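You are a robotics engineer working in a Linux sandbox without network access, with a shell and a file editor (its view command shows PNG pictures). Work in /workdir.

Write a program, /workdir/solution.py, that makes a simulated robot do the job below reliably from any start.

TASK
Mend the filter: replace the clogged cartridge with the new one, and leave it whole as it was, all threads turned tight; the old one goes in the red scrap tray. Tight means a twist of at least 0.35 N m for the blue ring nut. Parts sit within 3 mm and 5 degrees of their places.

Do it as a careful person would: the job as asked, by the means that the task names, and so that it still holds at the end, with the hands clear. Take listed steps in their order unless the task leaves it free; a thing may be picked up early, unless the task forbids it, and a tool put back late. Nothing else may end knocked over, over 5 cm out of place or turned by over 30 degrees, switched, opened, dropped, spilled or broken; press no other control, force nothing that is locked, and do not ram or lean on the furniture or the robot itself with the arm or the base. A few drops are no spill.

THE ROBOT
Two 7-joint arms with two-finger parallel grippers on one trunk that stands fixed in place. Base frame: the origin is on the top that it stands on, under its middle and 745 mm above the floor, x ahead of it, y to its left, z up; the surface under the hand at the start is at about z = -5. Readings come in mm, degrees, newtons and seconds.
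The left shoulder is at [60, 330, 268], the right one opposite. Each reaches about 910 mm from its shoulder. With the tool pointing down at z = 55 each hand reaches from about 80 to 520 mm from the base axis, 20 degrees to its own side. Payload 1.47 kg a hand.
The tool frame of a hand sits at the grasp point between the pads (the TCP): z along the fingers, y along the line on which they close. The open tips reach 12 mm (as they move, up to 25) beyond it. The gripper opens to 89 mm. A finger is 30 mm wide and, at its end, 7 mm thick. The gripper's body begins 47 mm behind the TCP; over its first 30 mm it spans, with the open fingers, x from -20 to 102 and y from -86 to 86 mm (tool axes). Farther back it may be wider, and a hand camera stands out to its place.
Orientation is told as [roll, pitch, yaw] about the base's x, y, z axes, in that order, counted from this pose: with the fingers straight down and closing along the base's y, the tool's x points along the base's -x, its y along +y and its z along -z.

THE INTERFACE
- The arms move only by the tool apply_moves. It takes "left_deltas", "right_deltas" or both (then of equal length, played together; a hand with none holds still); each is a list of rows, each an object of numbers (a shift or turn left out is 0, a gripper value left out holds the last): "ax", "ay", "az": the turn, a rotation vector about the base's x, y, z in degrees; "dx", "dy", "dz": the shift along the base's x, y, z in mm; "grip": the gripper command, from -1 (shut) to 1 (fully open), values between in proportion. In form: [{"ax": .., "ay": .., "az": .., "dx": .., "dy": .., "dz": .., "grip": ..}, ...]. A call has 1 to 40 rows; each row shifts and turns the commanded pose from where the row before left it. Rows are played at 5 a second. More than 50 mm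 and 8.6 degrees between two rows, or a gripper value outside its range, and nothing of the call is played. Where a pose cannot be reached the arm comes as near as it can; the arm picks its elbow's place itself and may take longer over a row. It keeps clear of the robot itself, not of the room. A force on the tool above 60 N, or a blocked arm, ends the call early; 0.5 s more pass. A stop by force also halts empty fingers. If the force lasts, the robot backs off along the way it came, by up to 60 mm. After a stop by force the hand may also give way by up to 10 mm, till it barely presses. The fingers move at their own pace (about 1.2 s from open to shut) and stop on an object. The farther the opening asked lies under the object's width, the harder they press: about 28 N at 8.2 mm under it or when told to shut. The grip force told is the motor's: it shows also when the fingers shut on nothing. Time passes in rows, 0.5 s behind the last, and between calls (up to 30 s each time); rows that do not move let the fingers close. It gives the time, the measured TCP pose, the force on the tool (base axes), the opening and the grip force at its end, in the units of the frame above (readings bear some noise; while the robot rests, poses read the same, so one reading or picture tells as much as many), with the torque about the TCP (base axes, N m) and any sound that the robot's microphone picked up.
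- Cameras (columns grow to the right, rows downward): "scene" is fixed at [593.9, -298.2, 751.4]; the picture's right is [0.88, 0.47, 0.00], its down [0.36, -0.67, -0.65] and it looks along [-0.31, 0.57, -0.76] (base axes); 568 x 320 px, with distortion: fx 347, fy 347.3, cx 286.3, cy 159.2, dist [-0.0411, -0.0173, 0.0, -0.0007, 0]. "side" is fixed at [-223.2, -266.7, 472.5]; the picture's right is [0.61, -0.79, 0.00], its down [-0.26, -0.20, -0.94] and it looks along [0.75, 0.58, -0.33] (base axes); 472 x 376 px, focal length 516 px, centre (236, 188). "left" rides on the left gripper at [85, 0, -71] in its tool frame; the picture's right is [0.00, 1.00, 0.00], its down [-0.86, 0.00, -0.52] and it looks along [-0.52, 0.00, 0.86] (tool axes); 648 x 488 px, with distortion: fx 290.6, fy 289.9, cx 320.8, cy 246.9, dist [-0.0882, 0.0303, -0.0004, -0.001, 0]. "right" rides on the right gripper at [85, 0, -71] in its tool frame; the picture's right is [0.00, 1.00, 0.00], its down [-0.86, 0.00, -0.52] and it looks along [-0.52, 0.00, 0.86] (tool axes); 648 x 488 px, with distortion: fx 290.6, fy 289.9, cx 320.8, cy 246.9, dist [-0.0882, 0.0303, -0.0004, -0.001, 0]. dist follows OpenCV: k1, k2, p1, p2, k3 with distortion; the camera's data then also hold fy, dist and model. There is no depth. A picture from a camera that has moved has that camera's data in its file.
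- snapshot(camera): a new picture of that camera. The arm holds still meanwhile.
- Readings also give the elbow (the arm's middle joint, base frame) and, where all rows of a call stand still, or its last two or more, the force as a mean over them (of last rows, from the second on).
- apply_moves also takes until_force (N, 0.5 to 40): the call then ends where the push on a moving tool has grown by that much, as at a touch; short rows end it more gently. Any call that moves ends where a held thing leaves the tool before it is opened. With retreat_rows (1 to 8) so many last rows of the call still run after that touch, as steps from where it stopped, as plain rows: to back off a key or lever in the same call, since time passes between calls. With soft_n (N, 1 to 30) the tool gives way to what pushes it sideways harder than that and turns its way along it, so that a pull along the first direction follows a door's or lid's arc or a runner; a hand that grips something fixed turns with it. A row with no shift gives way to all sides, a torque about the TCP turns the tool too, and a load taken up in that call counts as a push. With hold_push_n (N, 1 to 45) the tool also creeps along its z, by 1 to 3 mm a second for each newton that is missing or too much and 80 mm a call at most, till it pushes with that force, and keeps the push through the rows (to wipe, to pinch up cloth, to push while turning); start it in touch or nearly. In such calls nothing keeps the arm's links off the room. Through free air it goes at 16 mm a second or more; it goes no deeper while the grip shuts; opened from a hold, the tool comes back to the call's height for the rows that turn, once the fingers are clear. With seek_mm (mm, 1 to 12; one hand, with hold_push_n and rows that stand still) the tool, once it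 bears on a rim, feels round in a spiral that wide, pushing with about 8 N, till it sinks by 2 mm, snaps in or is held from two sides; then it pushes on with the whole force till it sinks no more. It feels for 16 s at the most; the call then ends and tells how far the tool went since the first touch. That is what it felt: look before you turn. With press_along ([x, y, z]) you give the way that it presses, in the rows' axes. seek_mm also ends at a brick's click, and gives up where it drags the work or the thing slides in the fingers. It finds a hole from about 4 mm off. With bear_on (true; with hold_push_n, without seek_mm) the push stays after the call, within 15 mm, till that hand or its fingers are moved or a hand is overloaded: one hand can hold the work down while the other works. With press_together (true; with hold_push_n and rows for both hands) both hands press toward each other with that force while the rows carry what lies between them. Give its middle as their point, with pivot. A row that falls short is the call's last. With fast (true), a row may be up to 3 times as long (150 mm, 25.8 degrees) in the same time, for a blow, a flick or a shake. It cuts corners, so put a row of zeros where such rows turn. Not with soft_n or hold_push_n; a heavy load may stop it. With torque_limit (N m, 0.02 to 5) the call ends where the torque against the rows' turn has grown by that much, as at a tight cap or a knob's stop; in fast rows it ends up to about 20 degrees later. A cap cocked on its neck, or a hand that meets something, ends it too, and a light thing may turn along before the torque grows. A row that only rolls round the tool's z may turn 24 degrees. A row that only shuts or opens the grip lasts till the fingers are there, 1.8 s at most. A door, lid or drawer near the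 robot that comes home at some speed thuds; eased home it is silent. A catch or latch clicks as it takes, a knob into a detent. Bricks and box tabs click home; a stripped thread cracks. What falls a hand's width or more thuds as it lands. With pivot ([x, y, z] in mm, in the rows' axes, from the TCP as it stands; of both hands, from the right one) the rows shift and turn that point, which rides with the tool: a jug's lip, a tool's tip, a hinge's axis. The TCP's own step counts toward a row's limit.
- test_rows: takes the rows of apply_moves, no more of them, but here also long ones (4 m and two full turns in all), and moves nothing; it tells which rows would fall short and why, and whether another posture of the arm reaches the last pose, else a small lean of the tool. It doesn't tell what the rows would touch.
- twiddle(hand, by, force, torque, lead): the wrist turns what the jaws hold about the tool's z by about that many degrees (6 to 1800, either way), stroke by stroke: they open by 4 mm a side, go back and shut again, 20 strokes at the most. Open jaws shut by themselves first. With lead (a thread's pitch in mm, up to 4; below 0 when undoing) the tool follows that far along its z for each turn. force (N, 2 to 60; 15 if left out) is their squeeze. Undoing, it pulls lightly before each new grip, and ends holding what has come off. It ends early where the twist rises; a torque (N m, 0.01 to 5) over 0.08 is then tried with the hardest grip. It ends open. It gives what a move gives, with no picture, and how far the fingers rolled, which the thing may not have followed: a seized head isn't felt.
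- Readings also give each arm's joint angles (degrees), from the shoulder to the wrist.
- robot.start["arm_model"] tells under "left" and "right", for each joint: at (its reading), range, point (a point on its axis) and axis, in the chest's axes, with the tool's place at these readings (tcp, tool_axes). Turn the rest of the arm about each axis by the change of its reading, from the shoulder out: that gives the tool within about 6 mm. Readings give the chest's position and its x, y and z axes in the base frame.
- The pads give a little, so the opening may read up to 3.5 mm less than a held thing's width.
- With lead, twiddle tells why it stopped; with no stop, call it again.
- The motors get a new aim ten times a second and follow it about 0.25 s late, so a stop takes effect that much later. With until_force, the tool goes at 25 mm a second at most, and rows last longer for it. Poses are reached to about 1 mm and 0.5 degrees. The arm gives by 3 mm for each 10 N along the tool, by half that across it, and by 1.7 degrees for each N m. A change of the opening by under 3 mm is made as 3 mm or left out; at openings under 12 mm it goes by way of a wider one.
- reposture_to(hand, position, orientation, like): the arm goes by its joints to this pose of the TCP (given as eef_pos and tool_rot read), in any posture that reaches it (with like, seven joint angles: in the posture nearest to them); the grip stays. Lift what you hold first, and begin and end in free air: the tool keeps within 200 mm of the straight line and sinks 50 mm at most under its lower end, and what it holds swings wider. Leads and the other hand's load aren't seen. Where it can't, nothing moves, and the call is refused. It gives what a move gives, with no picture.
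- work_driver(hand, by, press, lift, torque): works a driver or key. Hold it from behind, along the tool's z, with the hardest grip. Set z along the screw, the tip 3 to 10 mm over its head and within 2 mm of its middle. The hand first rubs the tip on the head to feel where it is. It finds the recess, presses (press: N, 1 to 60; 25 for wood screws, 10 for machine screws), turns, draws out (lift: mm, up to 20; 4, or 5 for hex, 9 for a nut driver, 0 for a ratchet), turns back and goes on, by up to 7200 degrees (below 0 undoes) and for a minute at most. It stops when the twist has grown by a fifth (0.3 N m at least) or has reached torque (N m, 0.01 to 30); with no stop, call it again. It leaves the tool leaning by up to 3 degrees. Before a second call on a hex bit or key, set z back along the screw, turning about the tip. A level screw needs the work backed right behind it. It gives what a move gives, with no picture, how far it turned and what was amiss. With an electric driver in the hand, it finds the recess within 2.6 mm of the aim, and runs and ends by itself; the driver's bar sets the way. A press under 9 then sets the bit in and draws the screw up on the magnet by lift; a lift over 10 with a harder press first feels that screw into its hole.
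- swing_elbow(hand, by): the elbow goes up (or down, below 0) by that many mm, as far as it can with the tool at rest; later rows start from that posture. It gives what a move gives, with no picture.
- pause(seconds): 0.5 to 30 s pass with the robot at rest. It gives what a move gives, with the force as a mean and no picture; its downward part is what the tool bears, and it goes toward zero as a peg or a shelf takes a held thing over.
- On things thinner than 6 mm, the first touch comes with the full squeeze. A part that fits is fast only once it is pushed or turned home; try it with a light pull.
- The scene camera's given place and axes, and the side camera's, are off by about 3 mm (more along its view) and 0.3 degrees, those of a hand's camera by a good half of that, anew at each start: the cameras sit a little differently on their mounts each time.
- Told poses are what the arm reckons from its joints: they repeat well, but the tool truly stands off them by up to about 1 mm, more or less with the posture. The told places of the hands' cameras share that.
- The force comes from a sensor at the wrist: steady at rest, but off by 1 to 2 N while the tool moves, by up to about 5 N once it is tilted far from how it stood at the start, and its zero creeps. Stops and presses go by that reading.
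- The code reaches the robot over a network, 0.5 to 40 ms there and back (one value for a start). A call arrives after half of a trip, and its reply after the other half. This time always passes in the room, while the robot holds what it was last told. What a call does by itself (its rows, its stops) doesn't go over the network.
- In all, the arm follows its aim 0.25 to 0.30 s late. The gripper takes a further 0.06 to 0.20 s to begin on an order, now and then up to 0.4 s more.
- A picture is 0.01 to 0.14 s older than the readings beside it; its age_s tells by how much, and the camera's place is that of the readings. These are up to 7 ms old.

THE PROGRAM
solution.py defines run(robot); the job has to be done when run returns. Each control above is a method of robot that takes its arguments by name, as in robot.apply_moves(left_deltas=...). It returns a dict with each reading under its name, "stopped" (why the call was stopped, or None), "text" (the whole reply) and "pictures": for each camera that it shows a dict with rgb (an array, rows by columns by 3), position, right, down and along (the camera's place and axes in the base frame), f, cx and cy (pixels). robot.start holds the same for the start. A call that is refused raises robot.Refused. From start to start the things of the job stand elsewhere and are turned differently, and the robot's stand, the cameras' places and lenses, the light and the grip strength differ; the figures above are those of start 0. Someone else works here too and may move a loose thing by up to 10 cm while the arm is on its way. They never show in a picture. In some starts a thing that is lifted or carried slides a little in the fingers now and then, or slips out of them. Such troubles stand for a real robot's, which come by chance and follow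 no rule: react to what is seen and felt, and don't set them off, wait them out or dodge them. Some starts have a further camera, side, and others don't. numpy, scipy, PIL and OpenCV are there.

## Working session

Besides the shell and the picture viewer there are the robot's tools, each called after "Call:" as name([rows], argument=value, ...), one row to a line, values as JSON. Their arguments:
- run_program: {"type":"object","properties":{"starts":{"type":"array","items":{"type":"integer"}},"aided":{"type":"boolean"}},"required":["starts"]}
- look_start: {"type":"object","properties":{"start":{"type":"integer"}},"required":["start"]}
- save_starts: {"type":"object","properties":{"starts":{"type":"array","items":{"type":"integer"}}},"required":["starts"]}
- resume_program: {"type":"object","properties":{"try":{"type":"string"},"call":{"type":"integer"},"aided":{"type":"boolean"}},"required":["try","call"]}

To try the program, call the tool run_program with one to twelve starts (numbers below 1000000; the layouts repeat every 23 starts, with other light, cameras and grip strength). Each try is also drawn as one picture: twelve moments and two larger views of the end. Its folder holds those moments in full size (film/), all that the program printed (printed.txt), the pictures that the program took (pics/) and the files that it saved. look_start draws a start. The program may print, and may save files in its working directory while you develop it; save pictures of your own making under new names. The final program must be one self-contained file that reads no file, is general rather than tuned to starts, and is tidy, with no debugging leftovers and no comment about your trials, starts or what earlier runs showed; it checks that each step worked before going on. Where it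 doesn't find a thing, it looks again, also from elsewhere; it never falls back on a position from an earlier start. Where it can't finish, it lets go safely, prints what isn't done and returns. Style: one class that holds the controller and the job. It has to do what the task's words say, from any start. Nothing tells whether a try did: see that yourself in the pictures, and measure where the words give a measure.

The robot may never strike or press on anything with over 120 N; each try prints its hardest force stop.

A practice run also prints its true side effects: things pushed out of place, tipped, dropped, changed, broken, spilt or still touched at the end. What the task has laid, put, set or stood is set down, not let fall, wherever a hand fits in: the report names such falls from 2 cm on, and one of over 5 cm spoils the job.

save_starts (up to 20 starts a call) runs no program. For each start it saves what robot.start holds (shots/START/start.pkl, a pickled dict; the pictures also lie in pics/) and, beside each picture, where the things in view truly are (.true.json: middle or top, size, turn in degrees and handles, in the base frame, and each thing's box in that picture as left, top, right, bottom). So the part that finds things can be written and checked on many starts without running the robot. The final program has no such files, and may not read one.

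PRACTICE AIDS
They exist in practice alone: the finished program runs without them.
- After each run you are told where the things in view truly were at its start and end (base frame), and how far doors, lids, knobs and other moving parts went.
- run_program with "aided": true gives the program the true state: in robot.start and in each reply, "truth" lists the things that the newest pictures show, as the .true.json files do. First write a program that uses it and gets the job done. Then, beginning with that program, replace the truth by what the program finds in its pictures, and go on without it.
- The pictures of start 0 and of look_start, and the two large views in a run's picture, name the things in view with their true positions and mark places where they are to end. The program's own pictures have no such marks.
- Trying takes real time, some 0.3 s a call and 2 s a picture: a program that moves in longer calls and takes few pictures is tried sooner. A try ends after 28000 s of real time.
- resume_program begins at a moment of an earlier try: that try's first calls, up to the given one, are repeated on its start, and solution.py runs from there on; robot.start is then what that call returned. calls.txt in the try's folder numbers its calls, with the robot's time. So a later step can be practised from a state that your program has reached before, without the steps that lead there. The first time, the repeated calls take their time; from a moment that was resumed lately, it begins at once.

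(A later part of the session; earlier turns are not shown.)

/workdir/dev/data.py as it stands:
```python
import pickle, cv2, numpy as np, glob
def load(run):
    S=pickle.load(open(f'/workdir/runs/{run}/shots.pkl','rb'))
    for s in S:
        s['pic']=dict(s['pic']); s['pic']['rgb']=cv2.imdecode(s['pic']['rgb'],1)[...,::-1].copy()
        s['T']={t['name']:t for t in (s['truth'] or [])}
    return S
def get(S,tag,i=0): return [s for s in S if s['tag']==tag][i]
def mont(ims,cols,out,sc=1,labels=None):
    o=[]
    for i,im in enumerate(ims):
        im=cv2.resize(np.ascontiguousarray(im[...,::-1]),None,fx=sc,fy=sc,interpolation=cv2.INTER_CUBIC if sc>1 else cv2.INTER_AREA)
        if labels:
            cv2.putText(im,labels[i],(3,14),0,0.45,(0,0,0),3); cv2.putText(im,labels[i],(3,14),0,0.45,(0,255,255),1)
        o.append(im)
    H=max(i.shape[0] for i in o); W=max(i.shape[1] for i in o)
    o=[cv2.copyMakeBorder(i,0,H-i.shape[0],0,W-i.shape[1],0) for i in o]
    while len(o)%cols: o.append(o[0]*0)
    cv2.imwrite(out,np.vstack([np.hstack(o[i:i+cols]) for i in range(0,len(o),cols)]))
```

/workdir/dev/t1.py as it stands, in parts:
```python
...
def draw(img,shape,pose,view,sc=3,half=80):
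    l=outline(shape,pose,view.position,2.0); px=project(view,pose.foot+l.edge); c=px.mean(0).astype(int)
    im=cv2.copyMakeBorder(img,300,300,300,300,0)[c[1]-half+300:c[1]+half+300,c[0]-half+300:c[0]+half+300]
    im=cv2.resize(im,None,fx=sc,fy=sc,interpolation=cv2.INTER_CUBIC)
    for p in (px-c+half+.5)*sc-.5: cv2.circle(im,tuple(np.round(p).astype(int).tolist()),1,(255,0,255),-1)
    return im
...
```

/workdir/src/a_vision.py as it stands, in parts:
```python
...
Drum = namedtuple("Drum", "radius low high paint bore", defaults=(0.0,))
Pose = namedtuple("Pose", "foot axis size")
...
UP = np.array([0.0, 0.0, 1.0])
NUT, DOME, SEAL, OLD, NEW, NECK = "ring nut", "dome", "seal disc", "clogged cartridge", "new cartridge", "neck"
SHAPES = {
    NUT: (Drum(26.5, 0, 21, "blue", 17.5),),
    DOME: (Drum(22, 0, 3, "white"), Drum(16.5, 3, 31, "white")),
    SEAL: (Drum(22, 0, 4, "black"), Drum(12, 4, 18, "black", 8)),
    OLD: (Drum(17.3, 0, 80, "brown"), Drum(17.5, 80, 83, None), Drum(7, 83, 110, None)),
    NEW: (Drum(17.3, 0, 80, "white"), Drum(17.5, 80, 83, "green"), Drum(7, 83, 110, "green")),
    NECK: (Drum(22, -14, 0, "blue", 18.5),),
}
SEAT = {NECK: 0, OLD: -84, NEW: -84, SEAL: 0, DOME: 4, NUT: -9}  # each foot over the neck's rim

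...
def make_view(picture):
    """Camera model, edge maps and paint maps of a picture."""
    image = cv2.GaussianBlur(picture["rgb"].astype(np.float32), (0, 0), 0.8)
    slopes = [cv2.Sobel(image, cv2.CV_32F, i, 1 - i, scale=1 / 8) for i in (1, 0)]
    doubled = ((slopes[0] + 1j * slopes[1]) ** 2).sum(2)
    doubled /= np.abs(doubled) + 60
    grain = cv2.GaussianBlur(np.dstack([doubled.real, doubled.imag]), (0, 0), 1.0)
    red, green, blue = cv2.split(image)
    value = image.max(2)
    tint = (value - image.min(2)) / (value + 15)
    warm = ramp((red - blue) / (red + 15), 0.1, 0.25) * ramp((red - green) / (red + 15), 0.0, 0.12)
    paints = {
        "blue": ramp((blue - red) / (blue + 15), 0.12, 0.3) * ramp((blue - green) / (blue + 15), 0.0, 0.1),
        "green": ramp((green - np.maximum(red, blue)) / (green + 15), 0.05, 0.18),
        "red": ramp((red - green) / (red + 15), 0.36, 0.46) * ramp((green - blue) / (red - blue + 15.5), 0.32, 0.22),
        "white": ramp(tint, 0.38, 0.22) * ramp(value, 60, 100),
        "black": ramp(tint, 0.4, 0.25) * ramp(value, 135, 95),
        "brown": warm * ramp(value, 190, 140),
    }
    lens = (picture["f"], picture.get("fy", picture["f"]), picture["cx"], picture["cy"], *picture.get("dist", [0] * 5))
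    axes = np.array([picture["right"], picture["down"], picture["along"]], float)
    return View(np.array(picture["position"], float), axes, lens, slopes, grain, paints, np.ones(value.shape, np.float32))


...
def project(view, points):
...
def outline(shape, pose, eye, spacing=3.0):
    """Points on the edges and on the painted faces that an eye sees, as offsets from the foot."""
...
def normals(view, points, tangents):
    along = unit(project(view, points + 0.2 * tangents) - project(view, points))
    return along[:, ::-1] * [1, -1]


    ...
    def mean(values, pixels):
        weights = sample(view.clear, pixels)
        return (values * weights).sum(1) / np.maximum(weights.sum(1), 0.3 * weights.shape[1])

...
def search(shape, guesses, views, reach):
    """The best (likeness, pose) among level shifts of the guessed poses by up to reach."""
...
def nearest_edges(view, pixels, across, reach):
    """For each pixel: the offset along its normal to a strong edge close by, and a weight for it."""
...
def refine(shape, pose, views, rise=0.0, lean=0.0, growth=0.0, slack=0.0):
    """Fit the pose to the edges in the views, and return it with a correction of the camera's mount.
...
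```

```bash
cd /workdir; sed -i 's|/ (red - blue + 15.5), 0.32|/ (np.abs(red - blue) + 15), 0.32|' src/a_vision.py
cat > dev/t2.py <<'E'
from t1 import *
TN={NUT:'blue ring nut',DOME:'white filter dome',SEAL:'black seal disc',OLD:'clogged cartridge',NEW:'new cartridge',NECK:'limescale filter'}
use={NUT:['near nut','parked blue ring nut'],DOME:['near dome','parked white filter dome','near dome on filter'],SEAL:['near seal','parked black seal disc','near seal on filter'],NEW:['near new'],OLD:['scrapped','old in right'],NECK:['empty housing']}
D={k:[] for k in use}
for n in (0,5,11,12,19,21):
    S=load(f'010_start{n}'); T=S[1]['T']; s=(T['clogged cartridge']['size'][2]+T['limescale filter']['size'][0])/260
    for k,tags in use.items():
        for x in S:
            if x['tag'] in tags and TN[k] in x['T']:
                t=x['T'][TN[k]]
                if t['tilt']>1: continue
                v=make_view(x['pic']); p=Pose(np.array(t['centre'][:2]+[t['foot_top_z'][k==NECK]]),UP,s)
                sc,p=search(SHAPES[k],[p],[v],6)
                if sc>0.2: D[k].append((v,p))
                print(k[:4],'%.2f'%sc,end='; ')
    print()
mk={NUT:(lambda a:(Drum(a[0],0,a[1],'blue',a[2]),),[26.5,21,17.5]),
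 DOME:(lambda a:(Drum(a[0],0,a[1],'white'),Drum(a[2],a[1],a[3],'white')),[22,3,16.5,31]),
 SEAL:(lambda a:(Drum(a[0],0,a[1],'black'),Drum(a[2],a[1],a[3],'black',a[4])),[22,4,12,18,8]),
 NEW:(lambda a:(Drum(a[0],0,a[1],'white'),Drum(a[2],a[1],a[3],'green'),Drum(a[4],a[3],110,'green')),[17.3,80,17.5,83,7]),
 OLD:(lambda a:(Drum(a[0],0,a[1],'brown'),Drum(a[2],a[1],a[3],None),Drum(a[4],a[3],110,None)),[17.3,80,17.5,83,7]),
 NECK:(lambda a:(Drum(a[0],a[1],0,'blue',a[2]),),[22,-14,18.5])}
def cost(sh,k):
    c=[]
    for v,p in D[k]:
        p,_=refine(sh,p,[v]); l=outline(sh,p,v.position,1.0); px=project(v,p.foot+l.edge); n=normals(v,p.foot+l.edge,l.tangent)
        o,w=nearest_edges(v,px,n,2); c.append((w*np.exp(-(o/.6)**2)).mean())
    return np.mean(c)
for k,(f,a) in mk.items():
    a=np.array(a,float); c0=best=cost(f(a),k)
    for st in (0.8,0.4,0.2):
        for i in range(len(a)):
            for d in (st,-st):
                while 1:
                    b=a.copy(); b[i]+=d; c=cost(f(b),k)
                    if c>best: best,a=c,b
                    else: break
    print(k,len(D[k]),a,'%.2f %.2f'%(c0,best))
E
cd dev && cd .. && PYTHONPATH=dev timeout 550 python3 dev/t2.py
```

```text
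Traceback (most recent call last):
  File "/workdir/dev/t2.py", line 1, in <module>
    from t1 import *
  File "/workdir/dev/t1.py", line 2, in <module>
    from data import *
  File "/workdir/dev/data.py", line 1, in <module>
    import pickle, cv2, numpy as np, glob
ModuleNotFoundError: No module named 'cv2'
```

```bash
cd /workdir; timeout 570 python3 dev/t2.py
```

```text
ring 0.54; ring 0.18; dome 0.55; dome 0.68; dome 0.66; seal 0.48; seal 0.68; seal 0.65; new  0.64; clog 0.67; neck 0.65; 
ring 0.59; ring 0.56; dome 0.47; dome 0.57; dome 0.57; seal 0.48; seal 0.64; seal 0.64; new  0.60; clog 0.16; clog 0.66; neck 0.59; 
ring 0.52; ring 0.50; dome 0.60; dome 0.67; dome 0.68; seal 0.49; seal 0.69; seal 0.69; new  0.59; clog 0.15; clog 0.71; neck 0.67; 
ring 0.51; ring 0.50; dome 0.65; dome 0.64; dome 0.62; seal 0.44; seal 0.65; seal 0.65; new  0.49; clog 0.15; clog 0.66; neck 0.60; 
ring 0.56; dome 0.61; dome 0.69; dome 0.69; seal 0.49; seal 0.70; seal 0.68; new  0.63; clog 0.12; clog 0.67; neck 0.71; 
ring 0.69; ring 0.66; dome 0.64; dome 0.57; dome 0.65; seal 0.04; seal 0.50; new  0.38; clog 0.04; clog 0.00; neck 0.14; 
ring nut 10 [25.7 21.6 16.9] 0.43 0.62
dome 18 [21.6  3.6 16.5 29.6] 0.38 0.48
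seal disc 16 [21.2  4.6 11.4 18.4  7.4] 0.31 0.44
new cartridge 6 [17.1 77.4 17.3 82.4  6.8] 0.43 0.55
clogged cartridge 5 [16.5 83.6 17.1 83.2  6.6] 0.43 0.64
neck 5 [ 21.4 -15.6  19.1] 0.36 0.49
```

```bash
cd /workdir; python3 - <<'E'
import re
s=open('src/a_vision.py').read()
a=s.index('SHAPES = {'); b=s.index('SEAT =')
s=s[:a]+'''SHAPES = {
    NUT: (Drum(25.8, 0, 21.4, "blue", 17),),
    DOME: (Drum(21.7, 0, 3.6, "white"), Drum(16.4, 3.6, 30, "white")),
    SEAL: (Drum(21.3, 0, 4.4, "black"), Drum(11.5, 4.4, 18.2, "black", 7.5)),
    OLD: (Drum(16.8, 0, 78, "brown"), Drum(17.2, 78, 83, None), Drum(6.7, 83, 110, None)),
    NEW: (Drum(17.1, 0, 78, "white"), Drum(17.3, 78, 82.6, "green"), Drum(6.8, 82.6, 110, "green")),
    NECK: (Drum(21.4, -15.5, 0, "blue", 19),),
}
'''+s[b:]
open('src/a_vision.py','w').write(s)
E
python3 dev/t1.py | grep '^ '
cat > dev/t3.py <<'E'
from t1 import *
ims=[];L=[]
for n,tag,k,tn in [(0,'near nut',NUT,'blue ring nut'),(5,'scrapped',OLD,'clogged cartridge'),(19,'scrapped',OLD,'clogged cartridge'),(12,'scrapped',OLD,'clogged cartridge'),(12,'held seal+old',OLD,'clogged cartridge'),(19,'held seal+old',OLD,'clogged cartridge'),(21,'held dome',OLD,'clogged cartridge'),(5,'held dome',DOME,'white filter dome'),(5,'held nut',NUT,'blue ring nut'),(11,'aim seal',SEAL,'black seal disc'),(11,'hover seal',SEAL,'black seal disc'),(11,'aim new',NEW,'new cartridge')]:
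    x=get(load(f'010_start{n}'),tag); ims.append(x['pic']['rgb'][140:380,230:410]); L.append(f'{n} {tag}')
mont(ims,6,'v.png',1.5,L)
E
python3 dev/t3.py
```

```text
    0.36 [ 0.66  0.85 -1.53] 1.009 [1.66 0.21 0.15 0.07 0.36 0.07] 0.2s
    0.59 [-0.37  0.05 -2.29] 1.008 [-0.09 -0.93 -0.56  0.01 -0.17 -0.01] 0.1s
    0.58 [0.04 0.21 0.58] 1.006 [-0.77  0.12  0.01 -0.08  0.09  0.01] 0.1s
    0.52 [-0.28  0.17 -0.52] 1.004 [ 0.17 -0.28 -0.03 -0.27  0.25  0.09] 0.1s
    0.52 [-0.26 -1.03 -2.09] 1.019 [ 0.49  1.08  0.79 -0.1   0.13  0.01] 0.1s
    0.57 [ 0.32  0.39 -2.26] 1.022 [ 0.39 -1.18 -0.57 -0.11  0.1   0.04] 0.1s
    0.44 [ 0.26 -0.39  0.87] 1.011 [ 1.56 -1.08 -0.8  -0.08 -0.03 -0.06] 0.1s
    0.51 [ 0.86 -0.2   4.69] 1.001 [ 0.11  1.24  0.87 -0.31  0.21  0.02] 0.1s
```

View /workdir/v.png

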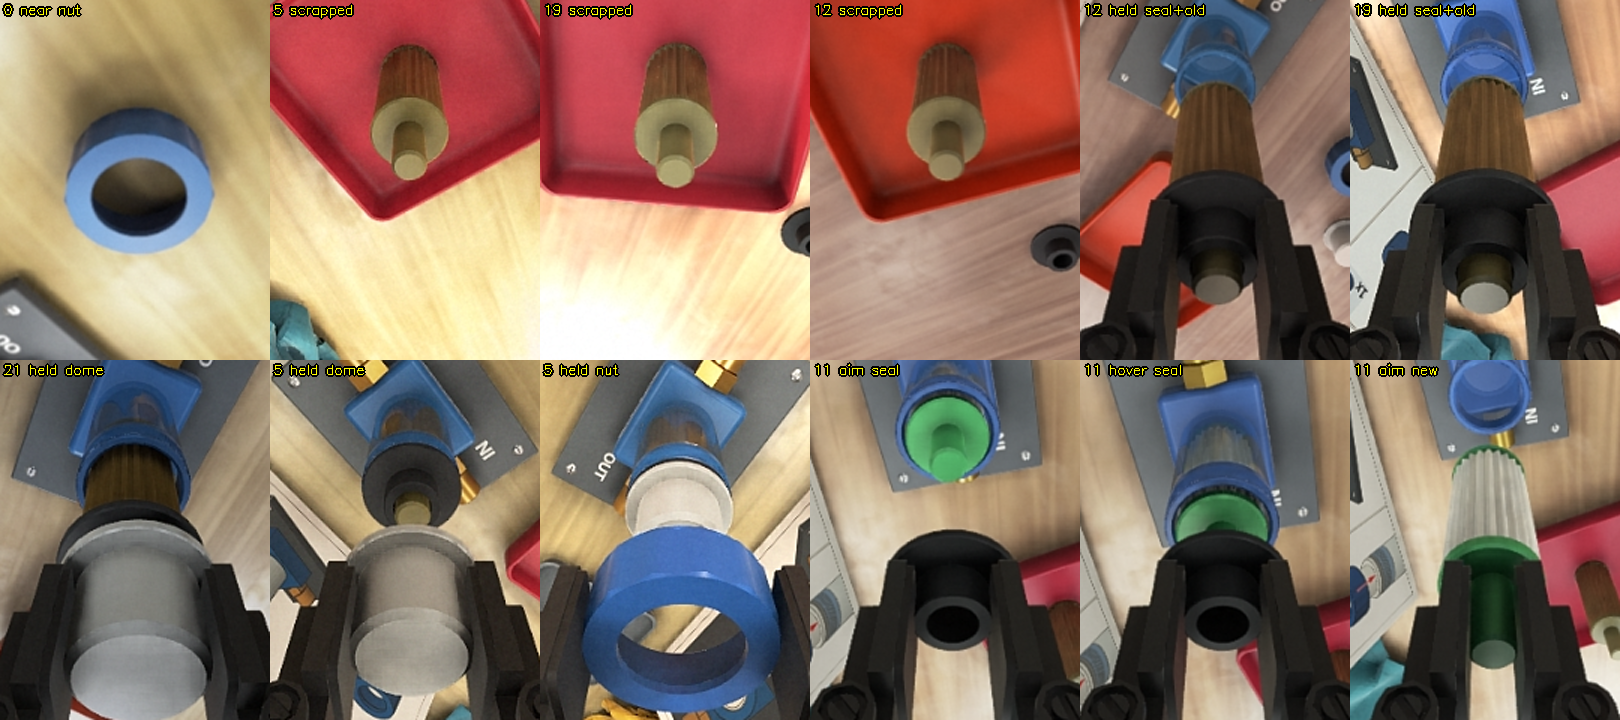

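```bash
cd /workdir; python3 - <<'E'
import pickle,numpy as np
for n in (0,7,15):
    s=pickle.load(open(f'shots/{n}/start.pkl','rb')); m=s['arm_model']
    if n==0: print(s.keys()); print(str(m['left'])[:900])
    print(s['left_eef_pos'],s['left_tool_rot'],s['right_eef_pos'],s['chest position'])
P=np.array([[*pickle.load(open(f'shots/{n}/start.pkl','rb'))['left_eef_pos'],*pickle.load(open(f'shots/{n}/start.pkl','rb'))['right_eef_pos']] for n in range(23)]); print(P.min(0),P.max(0))
print({str([pickle.load(open(f'shots/{n}/start.pkl','rb'))['arm_model'][h]['joints'][0]['point'] for h in ('left','right')]) for n in range(23)})
E
grep -h -o "stopped in row[^\"']*" runs/*/log.txt | sed 's/[0-9.]\+/N/g' | sort | uniq -c
```

```text
dict_keys(['stopped', 'text', 'time', 'left_eef_pos', 'left_tool_rot', 'left_wrist_force', 'left_torque', 'left_finger_gap', 'left_grasp_force', 'left_joint angles', 'left_elbow', 'right_eef_pos', 'right_tool_rot', 'right_wrist_force', 'right_torque', 'right_finger_gap', 'right_grasp_force', 'right_joint angles', 'right_elbow', 'chest position', 'chest axes', 'pictures', 'arm_model'])
{'at': [63.94, -47.02, -35.28, 126.24, -25.17, 94.37, -143.94], 'range': [[-175.0, 175.0], [-116.0, 118.0], [-175.0, 175.0], [-3.0, 181.0], [-175.0, 175.0], [-95.0, 178.0], [-175.0, 175.0]], 'point': [[60.0, 330.0, 0.0], [60.0, 330.0, 0.0], [-34.2, 522.6, 199.8], [5.9, 509.6, 231.1], [296.7, 338.4, 328.1], [296.7, 338.4, 328.1], [358.4, 293.6, 231.2]], 'axis': [[0.0, 0.0, -1.0], [0.8983, 0.4394, 0.0], [0.3214, -0.6572, -0.6817], [0.5603, 0.7124, -0.4226], [-0.8057, 0.5871, -0.0787], [0.5888, 0.8083, 0.0015], [-0.0029, 0.0002, 1.0]], 'slides': [False, False, False, False, False, False, False], 'tcp': [358.9, 293.6, 81.4], 'tool_axes': [[-1.0, 0.0001, -0.0029], [0.0001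, 1.0, -0.0002], [0.0029, -0.0002, -1.0]]}
[359.0, 293.5, 349.5] [0.0, -0.2, 0.0] [390.2, -32.4, 315.0] [-0.0, -0.0, 268.0]
[311.0, 441.5, 378.8] [-0.2, -0.1, -0.2] [390.1, 31.0, 333.7] [-0.2, 0.2, 267.7]
[445.9, 462.1, 294.3] [0.0, 0.0, 0.0] [462.4, 3.1, 368.8] [-0.0, -0.3, 267.9]
[ 303.2  127.3  290.1  315.4 -170.5  289.9] [445.9 522.  411.3 463.   74.5 408.2]
     78 stopped in row N (left hand): the force on the tool changed by as much as was asked; the commanded pose now lies on the row
      1 stopped in row N (left hand): the held thing left the tool; the commanded pose is now the measured one
      1 stopped in row N (left hand): the torque grew by the amount asked; the commanded pose is now the measured oneTraceback (most recent call last):
  File "<stdin>", line 7, in <module>
KeyError: 'joints'
```

```bash
cd /workdir; grep -h -m1 "now lies on the row" runs/*/log.txt runs/*/printed.txt | awk '{print length, $0}' | sort -n | tail -2 | cut -c1-600; grep -h " down\|^down" runs/010_start{0,5}/log.txt | cut -c1-175 | head -8;  python3 - <<'E'
import pickle
print({str([pickle.load(open(f'shots/{n}/start.pkl','rb'))['arm_model'][h]['point'][0] for h in ('left','right')]) for n in range(23)})
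E
grep -A12 -m1 "^down" runs/010_start0/log.txt | grep -v '^ ' | cut -c1-200
```

```text
316 down t 149.8 [435.5, 144.8, 136.8] [-0.4, -0.3, 64.1] F [-0.2, -0.2, 0.3] T [0.02, -0.04, 0.0] gap 42.3 26.5 j7 -87.5 cmd [435.5, 144.8, 136.8, -0.4, -0.3, 64.1] ["stopped in row 6 (left hand): the force on the tool changed by as much as was asked; the commanded pose now lies on the row's line, as far along as th"]
484 pull t 17.8 [436.6, 145.1, 120.8] [0.2, 0.1, -119.6] F [3.3, 0.6, -1.2] T [0.05, 0.02, -0.04] gap 51.9 27.6 j7 87.2 stopped in row 4 (left hand): the force on the tool changed by as much as was asked; the commanded pose now lies on the row's line, as far along as the tool got cmd [436.6, 145.1, 120.8, 0.2, 0.1, 240.4] ["stopped in row 4 (left hand): the force on the tool changed by as much as was asked; the commanded pose now lies on the row's line, as far along as the tool got"]
down t 131.3 [284.2, 82.3, 19.4] [-0.1, -0.1, 42.3] F [-0.2, 0.0, 0.1] T [0.03, -0.03, -0.01] gap 51.9 27.8 j7 -90.4 cmd [284.2, 82.3, 19.4, -0.1, -0.1, 42.3] ["stopped in row
down t 149.5 [291.5, 224.0, 27.6] [0.0, 0.1, 65.3] F [-0.5, -0.4, -0.2] T [0.03, -0.1, -0.01] gap 31.9 27.7 j7 -81.4 cmd [291.5, 224.0, 27.6, 0.0, 0.1, 65.3] ["stopped in row 
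down t 195.9 [229.4, 156.5, 25.4] [0.1, -0.1, 44.7] F [-0.2, -0.1, -0.4] T [0.02, -0.03, 0.0] gap 22.9 27.2 j7 -79.1 cmd [229.4, 156.5, 25.4, 0.1, -0.1, 44.7] ["stopped in row
down t 231.3 [430.2, 340.4, 112.8] [0.0, -0.1, 91.6] F [-0.2, 0.2, -0.6] T [0.04, -0.06, 0.0] gap 13.6 27.7 j7 -81.1 cmd [430.2, 340.4, 112.8, 0.0, -0.1, 91.6] ["stopped in ro
down t 254.3 [437.1, 143.8, 221.3] [-0.2, 0.3, 63.7] F [1.0, -0.7, -2.1] T [-0.04, -0.04, 0.0] gap 13.9 27.7 j7 -85.7 cmd [437.1, 143.8, 221.3, -0.2, 0.3, 63.7] ["stopped in r
down t 275.7 [436.7, 144.4, 177.7] [-0.4, -0.1, 63.4] F [0.3, 0.4, 0.0] T [-0.07, 0.01, 0.0] gap 22.9 27.7 j7 -87.0 cmd [436.7, 144.4, 177.7, -0.4, -0.1, 63.4] ["stopped in ro
down t 304.3 [437.3, 145.4, 163.3] [0.2, 0.0, 63.6] F [-0.2, 0.4, -0.1] T [-0.04, -0.01, -0.01] gap 31.9 28.2 j7 -88.1 cmd [437.3, 145.4, 163.3, 0.2, 0.0, 63.6] ["stopped in r
down t 329.9 [505.9, 148.9, 313.5] [0.0, 0.2, 63.8] F [-0.4, -0.1, -0.3] T [0.03, -0.07, 0.0] gap 0.0 20.6 j7 -94.4 cmd [507.1, 149.0, 312.7, 0.0, 0.0, 63.7] 
{'[[60.0, 330.0, 0.0], [60.0, -330.0, 0.0]]'}
down t 131.3 [284.2, 82.3, 19.4] [-0.1, -0.1, 42.3] F [-0.2, 0.0, 0.1] T [0.03, -0.03, -0.01] gap 51.9 27.8 j7 -90.4 cmd [284.2, 82.3, 19.4, -0.1, -0.1, 42.3] ["stopped in row 7 (left hand): the force
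parked blue ring nut t 133.6 [283.8, 82.6, 79.1] [-0.2, -0.1, 42.3] F [-0.2, -0.1, -0.4] T [0.02, -0.03, 0.0] gap 88.7 0.1 j7 -87.7 cmd [284.2, 82.3, 79.4, 0.0, 0.0, 42.3] 
far dome on filter t 136.9 [436.2, 143.7, 207.7] [0.3, -0.1, 63.6] F [-0.2, 0.1, -0.7] T [0.0, -0.04, -0.01] gap 88.7 0.1 j7 -87.7 cmd [436.0, 144.0, 208.0, 0.0, 0.0, 63.7] 
```

```bash
cd /workdir
cat > src/a_vision.py <<'E'
"""Replace the clogged cartridge of the limescale filter and screw the filter tight again.

The left hand does the work. It finds each part with its own camera, by fitting the outline of a
model made of stacked drums. The right hand holds the old cartridge when other parts stick on it.
Lengths are in mm, angles in degrees and forces in newtons.
"""
from collections import namedtuple

import cv2
import numpy as np
from scipy.optimize import least_squares
from scipy.spatial.transform import Rotation

Drum = namedtuple("Drum", "radius low high paint bore", defaults=(0.0,))
Pose = namedtuple("Pose", "origin axis size")
View = namedtuple("View", "position axes lens slopes grain paints clear")
Outline = namedtuple("Outline", "edge tangent patch paint")

UP = np.array([0.0, 0.0, 1.0])
LEVEL = np.array([1.0, 1.0, 0.0])

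# The parts at nominal size, with heights counted from the rim of the neck of the assembled filter.
# A pile is a tuple of parts that sit on one another, the top one first; they share one pose.
NUT, DOME, SEAL, OLD, NEW, NECK = "ring nut", "dome", "seal disc", "clogged cartridge", "new cartridge", "filter"
SHAPES = {
    NUT: (Drum(26.2, -9, 8, "blue", 22.5), Drum(26.2, 8, 12.2, "blue", 17.2)),
    DOME: (Drum(21.8, 4.2, 7.8, "white", 13), Drum(16.5, 7.8, 34.4, "white")),
    SEAL: (Drum(21.6, 0, 4.2, "black", 7.7), Drum(11.7, 4.2, 18, "black", 7.7)),
    OLD: (Drum(17, -84, -6, "brown"), Drum(17.3, -6, -1.2, None), Drum(6.9, -1.2, 26, None)),
    NEW: (Drum(17.2, -84, -6, "white"), Drum(17.4, -6, -1.2, "green"), Drum(6.9, -1.2, 26, "green")),
    NECK: (Drum(21.7, -15.5, 0, "blue", 19),),
}
SEEN = 0.28  # the likeness from which a part counts as seen


def unit(vector):
    return vector / np.maximum(np.linalg.norm(vector, axis=-1, keepdims=True), 1e-9)


def ramp(value, low, high):
    return np.clip((value - low) / (high - low), 0, 1)


def apart(points, other):
    """The level distance."""
    return np.linalg.norm((points - other)[..., :2], axis=-1)


def grid(reach, step):
    """A level square of points around the origin."""
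    ticks = np.arange(-round(reach / step), round(reach / step) + 1) * step
    return np.stack(np.meshgrid(ticks, ticks, [0.0]), -1)[:, :, 0]


def shape_of(pile, lifted=(), lift=0.0):
    """The drums of a pile, some of its parts lifted; what is sunk in the filter is left out."""
    drums = []
    for name in pile:
        floor = -7 if NECK in pile and name in (OLD, NEW) else -np.inf
        rise = lift if name in lifted else 0
        drums += [drum._replace(low=max(drum.low + rise, floor), high=drum.high + rise)
                  for drum in SHAPES[name] if drum.high + rise > floor + 2]
    return drums


def make_view(picture):
    """The camera model, the edge maps and the paint maps of a picture."""
    image = cv2.GaussianBlur(picture["rgb"].astype(np.float32), (0, 0), 0.8)
    slopes = [cv2.Sobel(image, cv2.CV_32F, i, 1 - i, scale=1 / 8) for i in (1, 0)]
    doubled = ((slopes[0] + 1j * slopes[1]) ** 2).sum(2)
    doubled /= np.abs(doubled) + 60
    grain = cv2.GaussianBlur(np.dstack([doubled.real, doubled.imag]), (0, 0), 1.0)
    red, green, blue = cv2.split(image)
    value = image.max(2)
    tint = (value - image.min(2)) / (value + 15)
    redness = (red - green) / (red + 15)
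    paints = {
        "blue": ramp((blue - red) / (blue + 15), 0.12, 0.3) * ramp((blue - green) / (blue + 15), 0.0, 0.1),
        "green": ramp((green - np.maximum(red, blue)) / (green + 15), 0.05, 0.18),
        "red": ramp(redness, 0.25, 0.75) * ramp((green - blue) / (np.abs(red - blue) + 15), 0.36, 0.26),
        "white": ramp(tint, 0.38, 0.22) * ramp(value, 60, 100),
        "black": ramp(tint, 0.4, 0.25) * ramp(value, 135, 95),
        "brown": ramp((red - blue) / (red + 15), 0.15, 0.3) * ramp(redness, 0.0, 0.1) * ramp(value, 190, 140),
    }
    lens = (picture["f"], picture.get("fy", picture["f"]), picture["cx"], picture["cy"], *picture.get("dist", [0] * 5))
    axes = np.array([picture["right"], picture["down"], picture["along"]], float)
    return View(np.array(picture["position"], float), axes, lens, slopes, grain, paints, np.ones_like(value))


def remount(view, mount):
    """The view with its camera shifted and turned on its mount, along its own axes."""
    turn = Rotation.from_rotvec(mount[3:], degrees=True).as_matrix()
    return view._replace(position=view.position + mount[:3] @ view.axes, axes=turn.T @ view.axes)


def project(view, points):
    fx, fy, cx, cy, k1, k2, p1, p2, k3 = view.lens
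    local = (points - view.position) @ view.axes.T
    depth = np.maximum(local[..., 2], 1.0)
    x, y = local[..., 0] / depth, local[..., 1] / depth
    r2 = np.minimum(x * x + y * y, 2.5)
    radial = 1 + r2 * (k1 + r2 * (k2 + r2 * k3))
    return np.stack([fx * (x * radial + 2 * p1 * x * y + p2 * (r2 + 2 * x * x)) + cx,
                     fy * (y * radial + 2 * p2 * x * y + p1 * (r2 + 2 * y * y)) + cy], -1)


def sample(image, pixels):
    """The image's values at an array of pixels with two leading axes; zero outside it."""
    return cv2.remap(image, np.clip(pixels, -9, 9999).astype(np.float32), None, cv2.INTER_LINEAR)


def hide(view, bodies):
    """The view without the pixels that these convex bodies cover."""
    clear = view.clear.copy()
    for corners in bodies:
        cv2.fillConvexPoly(clear, cv2.convexHull(np.round(project(view, corners)).astype(np.int32)), 0)
    return view._replace(clear=clear)


def circle(radius, height, spacing):
    """Points on a level circle, and its tangents there."""
    angle = np.linspace(0, 2 * np.pi, max(6, int(2 * np.pi * radius / spacing)), endpoint=False)
    spoke = np.stack([np.cos(angle), np.sin(angle), 0 * angle], 1)
    return radius * spoke + height * UP, np.cross(UP, spoke)


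def frame_of(axis, toward):
    side = unit(np.cross(axis, toward + np.array([1e-3, 2e-3, 3e-3])))
    return np.array([np.cross(side, axis), side, axis])


def bodies_of(shape, pose, margin):
    """Points around each drum of a shape."""
    return [pose.origin + pose.size * np.vstack([circle(drum.radius + margin, height, 6)[0] for height in (
        drum.low - margin, drum.high + margin)]) @ frame_of(pose.axis, 0) for drum in shape]


def in_sight(shape, points, eye):
    """Which points no drum hides from the eye, all in the shape's own frame."""
    ray = eye - points
    a, b, c = (ray[:, :2] ** 2).sum(1) + 1e-9, (ray * points)[:, :2].sum(1), (points[:, :2] ** 2).sum(1)
    free = np.ones(len(points), bool)
    for drum in shape:
        root = np.sqrt(np.maximum(b * b - a * (c - (drum.radius - 0.3) ** 2), 0))
        ends = (np.array([[drum.low + 0.3], [drum.high - 0.3]]) - points[:, 2]) / (ray[:, 2] + 1e-9)
        span = np.array([np.maximum((-b - root) / a, ends.min(0)).clip(0), np.minimum((root - b) / a, ends.max(0))])
        free &= (span[1] <= span[0]) | (a * span ** 2 + 2 * b * span + c < (drum.bore + 0.3) ** 2).all(0)
    return free


def outline(shape, pose, eye, spacing):
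    """The points on edges and on painted faces that the eye sees, as offsets from the origin."""
    frame = frame_of(pose.axis, eye - pose.origin)
    eye = frame @ (eye - pose.origin) / pose.size
    edges, patches, paints = [], [], []
    rims = [(radius, end, drum.paint) for drum in shape for end in (drum.low, drum.high)
            for radius in (drum.radius, drum.bore) if radius]
    edges += [circle(*rim[:2], spacing) for rim in rims if rims.count(rim) == 1]
    for drum in shape:
        heights = np.arange(drum.low + spacing / 2, drum.high, spacing)
        near = drum.radius / max(eye[0], drum.radius)
        for sign in (-1, 1):
            flank = drum.radius * np.array([near, sign * np.sqrt(1 - near ** 2), 0])
            edges.append((flank + heights[:, None] * UP, np.tile(UP, (len(heights), 1))))
        if drum.paint:
            belts = np.linspace(drum.low, drum.high, 3 + int((drum.high - drum.low) / (5 * spacing)))[1:-1]
            rings = [(drum.radius, height) for height in belts]
            rings += [(max(drum.radius - 3, (drum.radius + drum.bore) / 2), end) for end in (drum.low, drum.high)]
            patches.append(np.vstack([circle(*ring, 2 * spacing)[0] for ring in rings]))
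            paints += [drum.paint] * len(patches[-1])
    edge, tangent = (np.vstack(column) for column in zip(*edges))
    patch = np.vstack(patches)
    seen, shown = in_sight(shape, edge, eye), in_sight(shape, patch, eye)
    return Outline(pose.size * edge[seen] @ frame, tangent[seen] @ frame,
                   pose.size * patch[shown] @ frame, np.array(paints)[shown])


def normals(view, points, tangents):
    along = unit(project(view, points + 0.2 * tangents) - project(view, points))
    return along[:, ::-1] * [1, -1]


def likeness(shape, pose, view, shifts=np.zeros((1, 3)), spacing=3.0):
    """How well, from 0 to 1, edges and paint agree with the shape, for each shift of its pose."""
    def mean(values, pixels):
        weights = sample(view.clear, pixels)
        return (values * weights).sum(1) / np.maximum(weights.sum(1), 0.3 * weights.shape[1])

    line = outline(shape, pose, view.position, spacing)
    origins = (pose.origin + shifts)[:, None]
    nx, ny = normals(view, pose.origin + line.edge, line.tangent).T
    pixels = project(view, origins + line.edge)
    grain = sample(view.grain, pixels)
    score = mean(grain[..., 0] * (nx * nx - ny * ny) + grain[..., 1] * 2 * nx * ny, pixels).clip(0)
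    for paint in set(line.paint):
        pixels = project(view, origins + line.patch[line.paint == paint])
        score *= mean(sample(view.paints[paint], pixels), pixels) ** (1 / len(set(line.paint)))
    return score


def search(shape, guesses, views, reach):
    """The best (likeness, pose) among the guessed poses, each shifted level by up to reach."""
    def best(pose, shifts, spacing):
        scores = np.mean([likeness(shape, pose, view, shifts, spacing) for view in views], 0)
        return scores.max(), pose._replace(origin=pose.origin + shifts[scores.argmax()])

    cells, coarse, fine = (grid(*span).reshape(-1, 3) for span in ((reach, 80), (min(reach, 40), 3), (2.5, 0.5)))
    found = [best(pose._replace(origin=pose.origin + cell), coarse, 6.0) for pose in guesses for cell in cells]
    found.sort(key=lambda item: -item[0])
    return max((best(pose, fine, 3.0) for _, pose in found[:8]), key=lambda item: item[0])


def nearest_edges(view, pixels, across, reach):
    """For each pixel, a strong edge close by along its normal, and the weight of that edge."""
    steps = np.arange(-reach - 1, reach + 1.1, 0.25)
    spots = pixels[:, None] + steps[:, None] * across[:, None]
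    slope = sum(sample(view.slopes[i], spots) * across[:, i, None, None] for i in (0, 1))
    strength = cv2.GaussianBlur(np.linalg.norm(slope, axis=2), (9, 1), 1.5)
    peaks = strength[:, 1:-1] * (strength[:, 1:-1] > np.maximum(strength[:, :-2], strength[:, 2:]))
    pick = np.arange(len(pixels)), (np.sqrt(peaks) * np.exp(-(steps[1:-1] / reach) ** 2)).argmax(1)
    return spots[:, 1:-1][pick], ramp(peaks[pick], 2, 16) * sample(view.clear, pixels[None])[0]


def refine(shape, pose, views, shift, lean=(0, 0, 0), growth=0.0, slack=0.0):
    """Fit the pose to the edges in the views; return it and a correction of the camera's mount.

    shift, lean, growth and slack tell how far its origin, axis and size and the mount may be off.
    """
    def unpack(values):
        change = np.zeros(len(spread))
        change[spread > 0] = values * spread[spread > 0]
        return change[:3], Rotation.from_rotvec(change[3:6], degrees=True).as_matrix(), 1 + change[6], change[7:]

    def pixels_of(values):
        offset, turn, scale, mount = unpack(values)
        return [project(remount(view, mount), pose.origin + offset + scale * line.edge @ turn.T)
                for view, line in zip(views, lines)]

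    def misfit(values, goals, reach):
        errors = np.concatenate([((pixels - goal) * across).sum(1) * weight for pixels, across, (goal, weight)
                                 in zip(pixels_of(values), acrosses, goals)])
        return np.concatenate([np.sign(errors) * np.sqrt(np.log1p((errors / (0.3 * reach)) ** 2)), values])

    spread = np.array([*shift, *lean, growth] + [slack] * 3 + [slack / 10] * 3, float)
    lines = [outline(shape, pose, view.position, 2.0) for view in views]
    acrosses = [normals(view, pose.origin + line.edge, line.tangent) for view, line in zip(views, lines)]
    values = np.zeros((spread > 0).sum())
    for reach in (5, 3, 2, 2):
        goals = [nearest_edges(*each, reach) for each in zip(views, pixels_of(values), acrosses)]
        values = least_squares(misfit, values, args=(goals, reach), max_nfev=25).x
    offset, turn, scale, mount = unpack(values)
    return Pose(pose.origin + offset, turn @ pose.axis, pose.size * scale), mount


def find_tray(view, centre):
    """The middle of the red tray in the level plane through centre, or None."""
    step = 3
    plane = centre + grid(480, step)
    red = sample(view.paints["red"] * view.clear, project(view, plane))
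    squares = []
    for level in (0.2, 0.35, 0.5, 0.65, 0.8):
        mask = cv2.morphologyEx((red > level).astype(np.uint8), cv2.MORPH_OPEN, np.ones((3, 3)))
        for contour in cv2.findContours(mask, cv2.RETR_EXTERNAL, cv2.CHAIN_APPROX_SIMPLE)[0]:
            middle, sides, _ = cv2.minAreaRect(contour)
            if 110 < step * min(sides) and step * max(sides) < 220:
                fill = (cv2.contourArea(contour) + cv2.contourArea(cv2.convexHull(contour))) / 2 / max(sides) ** 2
                squares.append((fill, plane[0, 0] + step * np.array([*middle, 0])))
    fill, middle = max(squares, key=lambda item: item[0], default=(0, None))
    return middle if fill > 0.6 else None


def room_map(view, centre):
    """Points of the level plane through centre, and how far around each the table looks bare."""
    step = 2
    plane = centre + grid(480, step)
    contrast = np.sqrt(sum(slope ** 2 for slope in view.slopes).sum(2))
    painted = np.max([view.paints[paint] for paint in ("blue", "green", "red", "black")], 0)
    bare = (contrast < 20) * (painted < 0.7) * view.clear
    return plane, step * cv2.distanceTransform((sample(bare, project(view, plane)) > 0.7).astype(np.uint8), cv2.DIST_L2, 5)
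E
cat > dev/t4.py <<'E'
import sys,time; sys.path[:0]=['dev','src']
from data import *
from a_vision import *
np.set_printoptions(precision=2,suppress=True,linewidth=170)
ims=[]
for n in (0,5,11,12,13,15,19,21):
    S=load(f'010_start{n}'); T=S[1]['T']; tr=np.array(T['filter scrap']['top']); out=[]
    F=np.array(T['limescale filter']['centre']); z0,F[2]=T['limescale filter']['foot_top_z']; s=T['clogged cartridge']['size'][2]/110
    for x in S:
        if x['tag'] in('survey','over tray'):
            v=make_view(x['pic']); t=find_tray(v,np.array([350,150,z0+20])); out.append(None if t is None else (t-tr)[:2].round())
        if x['tag']=='survey':
            pl,room=room_map(v,np.array([350,150,z0])); im=sample(x['pic']['rgb'],project(v,pl)); im[room>60]=im[room>60]//2+np.array([0,127,0],np.uint8); im[room==0]//=3; ims.append(im)
        if x['tag'] in('held dome','held seal+old'):
            pile=(DOME,SEAL,OLD,NECK)[x['tag']!='held dome':]; v=make_view(x['pic'])
            t=x['T']['white filter dome' if pile[0]==DOME else 'black seal disc']; lift=(t['foot_top_z'][0]-F[2])/s-SHAPES[pile[0]][0].low
            out.append((int(lift),np.array([search(shape_of(pile,pile[:k],lift),[Pose(F,UP,s)],[v],3)[0] for k in range(1,len(pile))])))
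    print(n,*out)
mont(ims,4,'v.png',0.75)
E
python3 dev/t4.py
```

```text
0 [ 3. -4.] (57, array([0.34, 0.14, 0.08])) (110, array([0.21, 0.36])) [5. 3.]
5 [0. 2.] (59, array([0.3 , 0.11, 0.07])) (112, array([0.24, 0.42])) [0. 2.]
11 [-0. -0.] (62, array([0.35, 0.13, 0.07])) (116, array([0.18, 0.36])) [0. 1.]
12 [-4. -3.] (62, array([0.28, 0.1 , 0.08])) (114, array([0.21, 0.4 ])) [1. 0.]
13 [-2. -4.] (55, array([0.33, 0.15, 0.05]))
15 [-1. -2.] (59, array([0.35, 0.13, 0.08])) (112, array([0.21, 0.4 ]))
19 [2. 0.] (56, array([0.39, 0.13, 0.07])) (109, array([0.25, 0.47])) [0. 3.]
21 [-1. -3.] (53, array([0.17, 0.26, 0.3 ])) (0, array([0., 0.])) [2. 1.]
```

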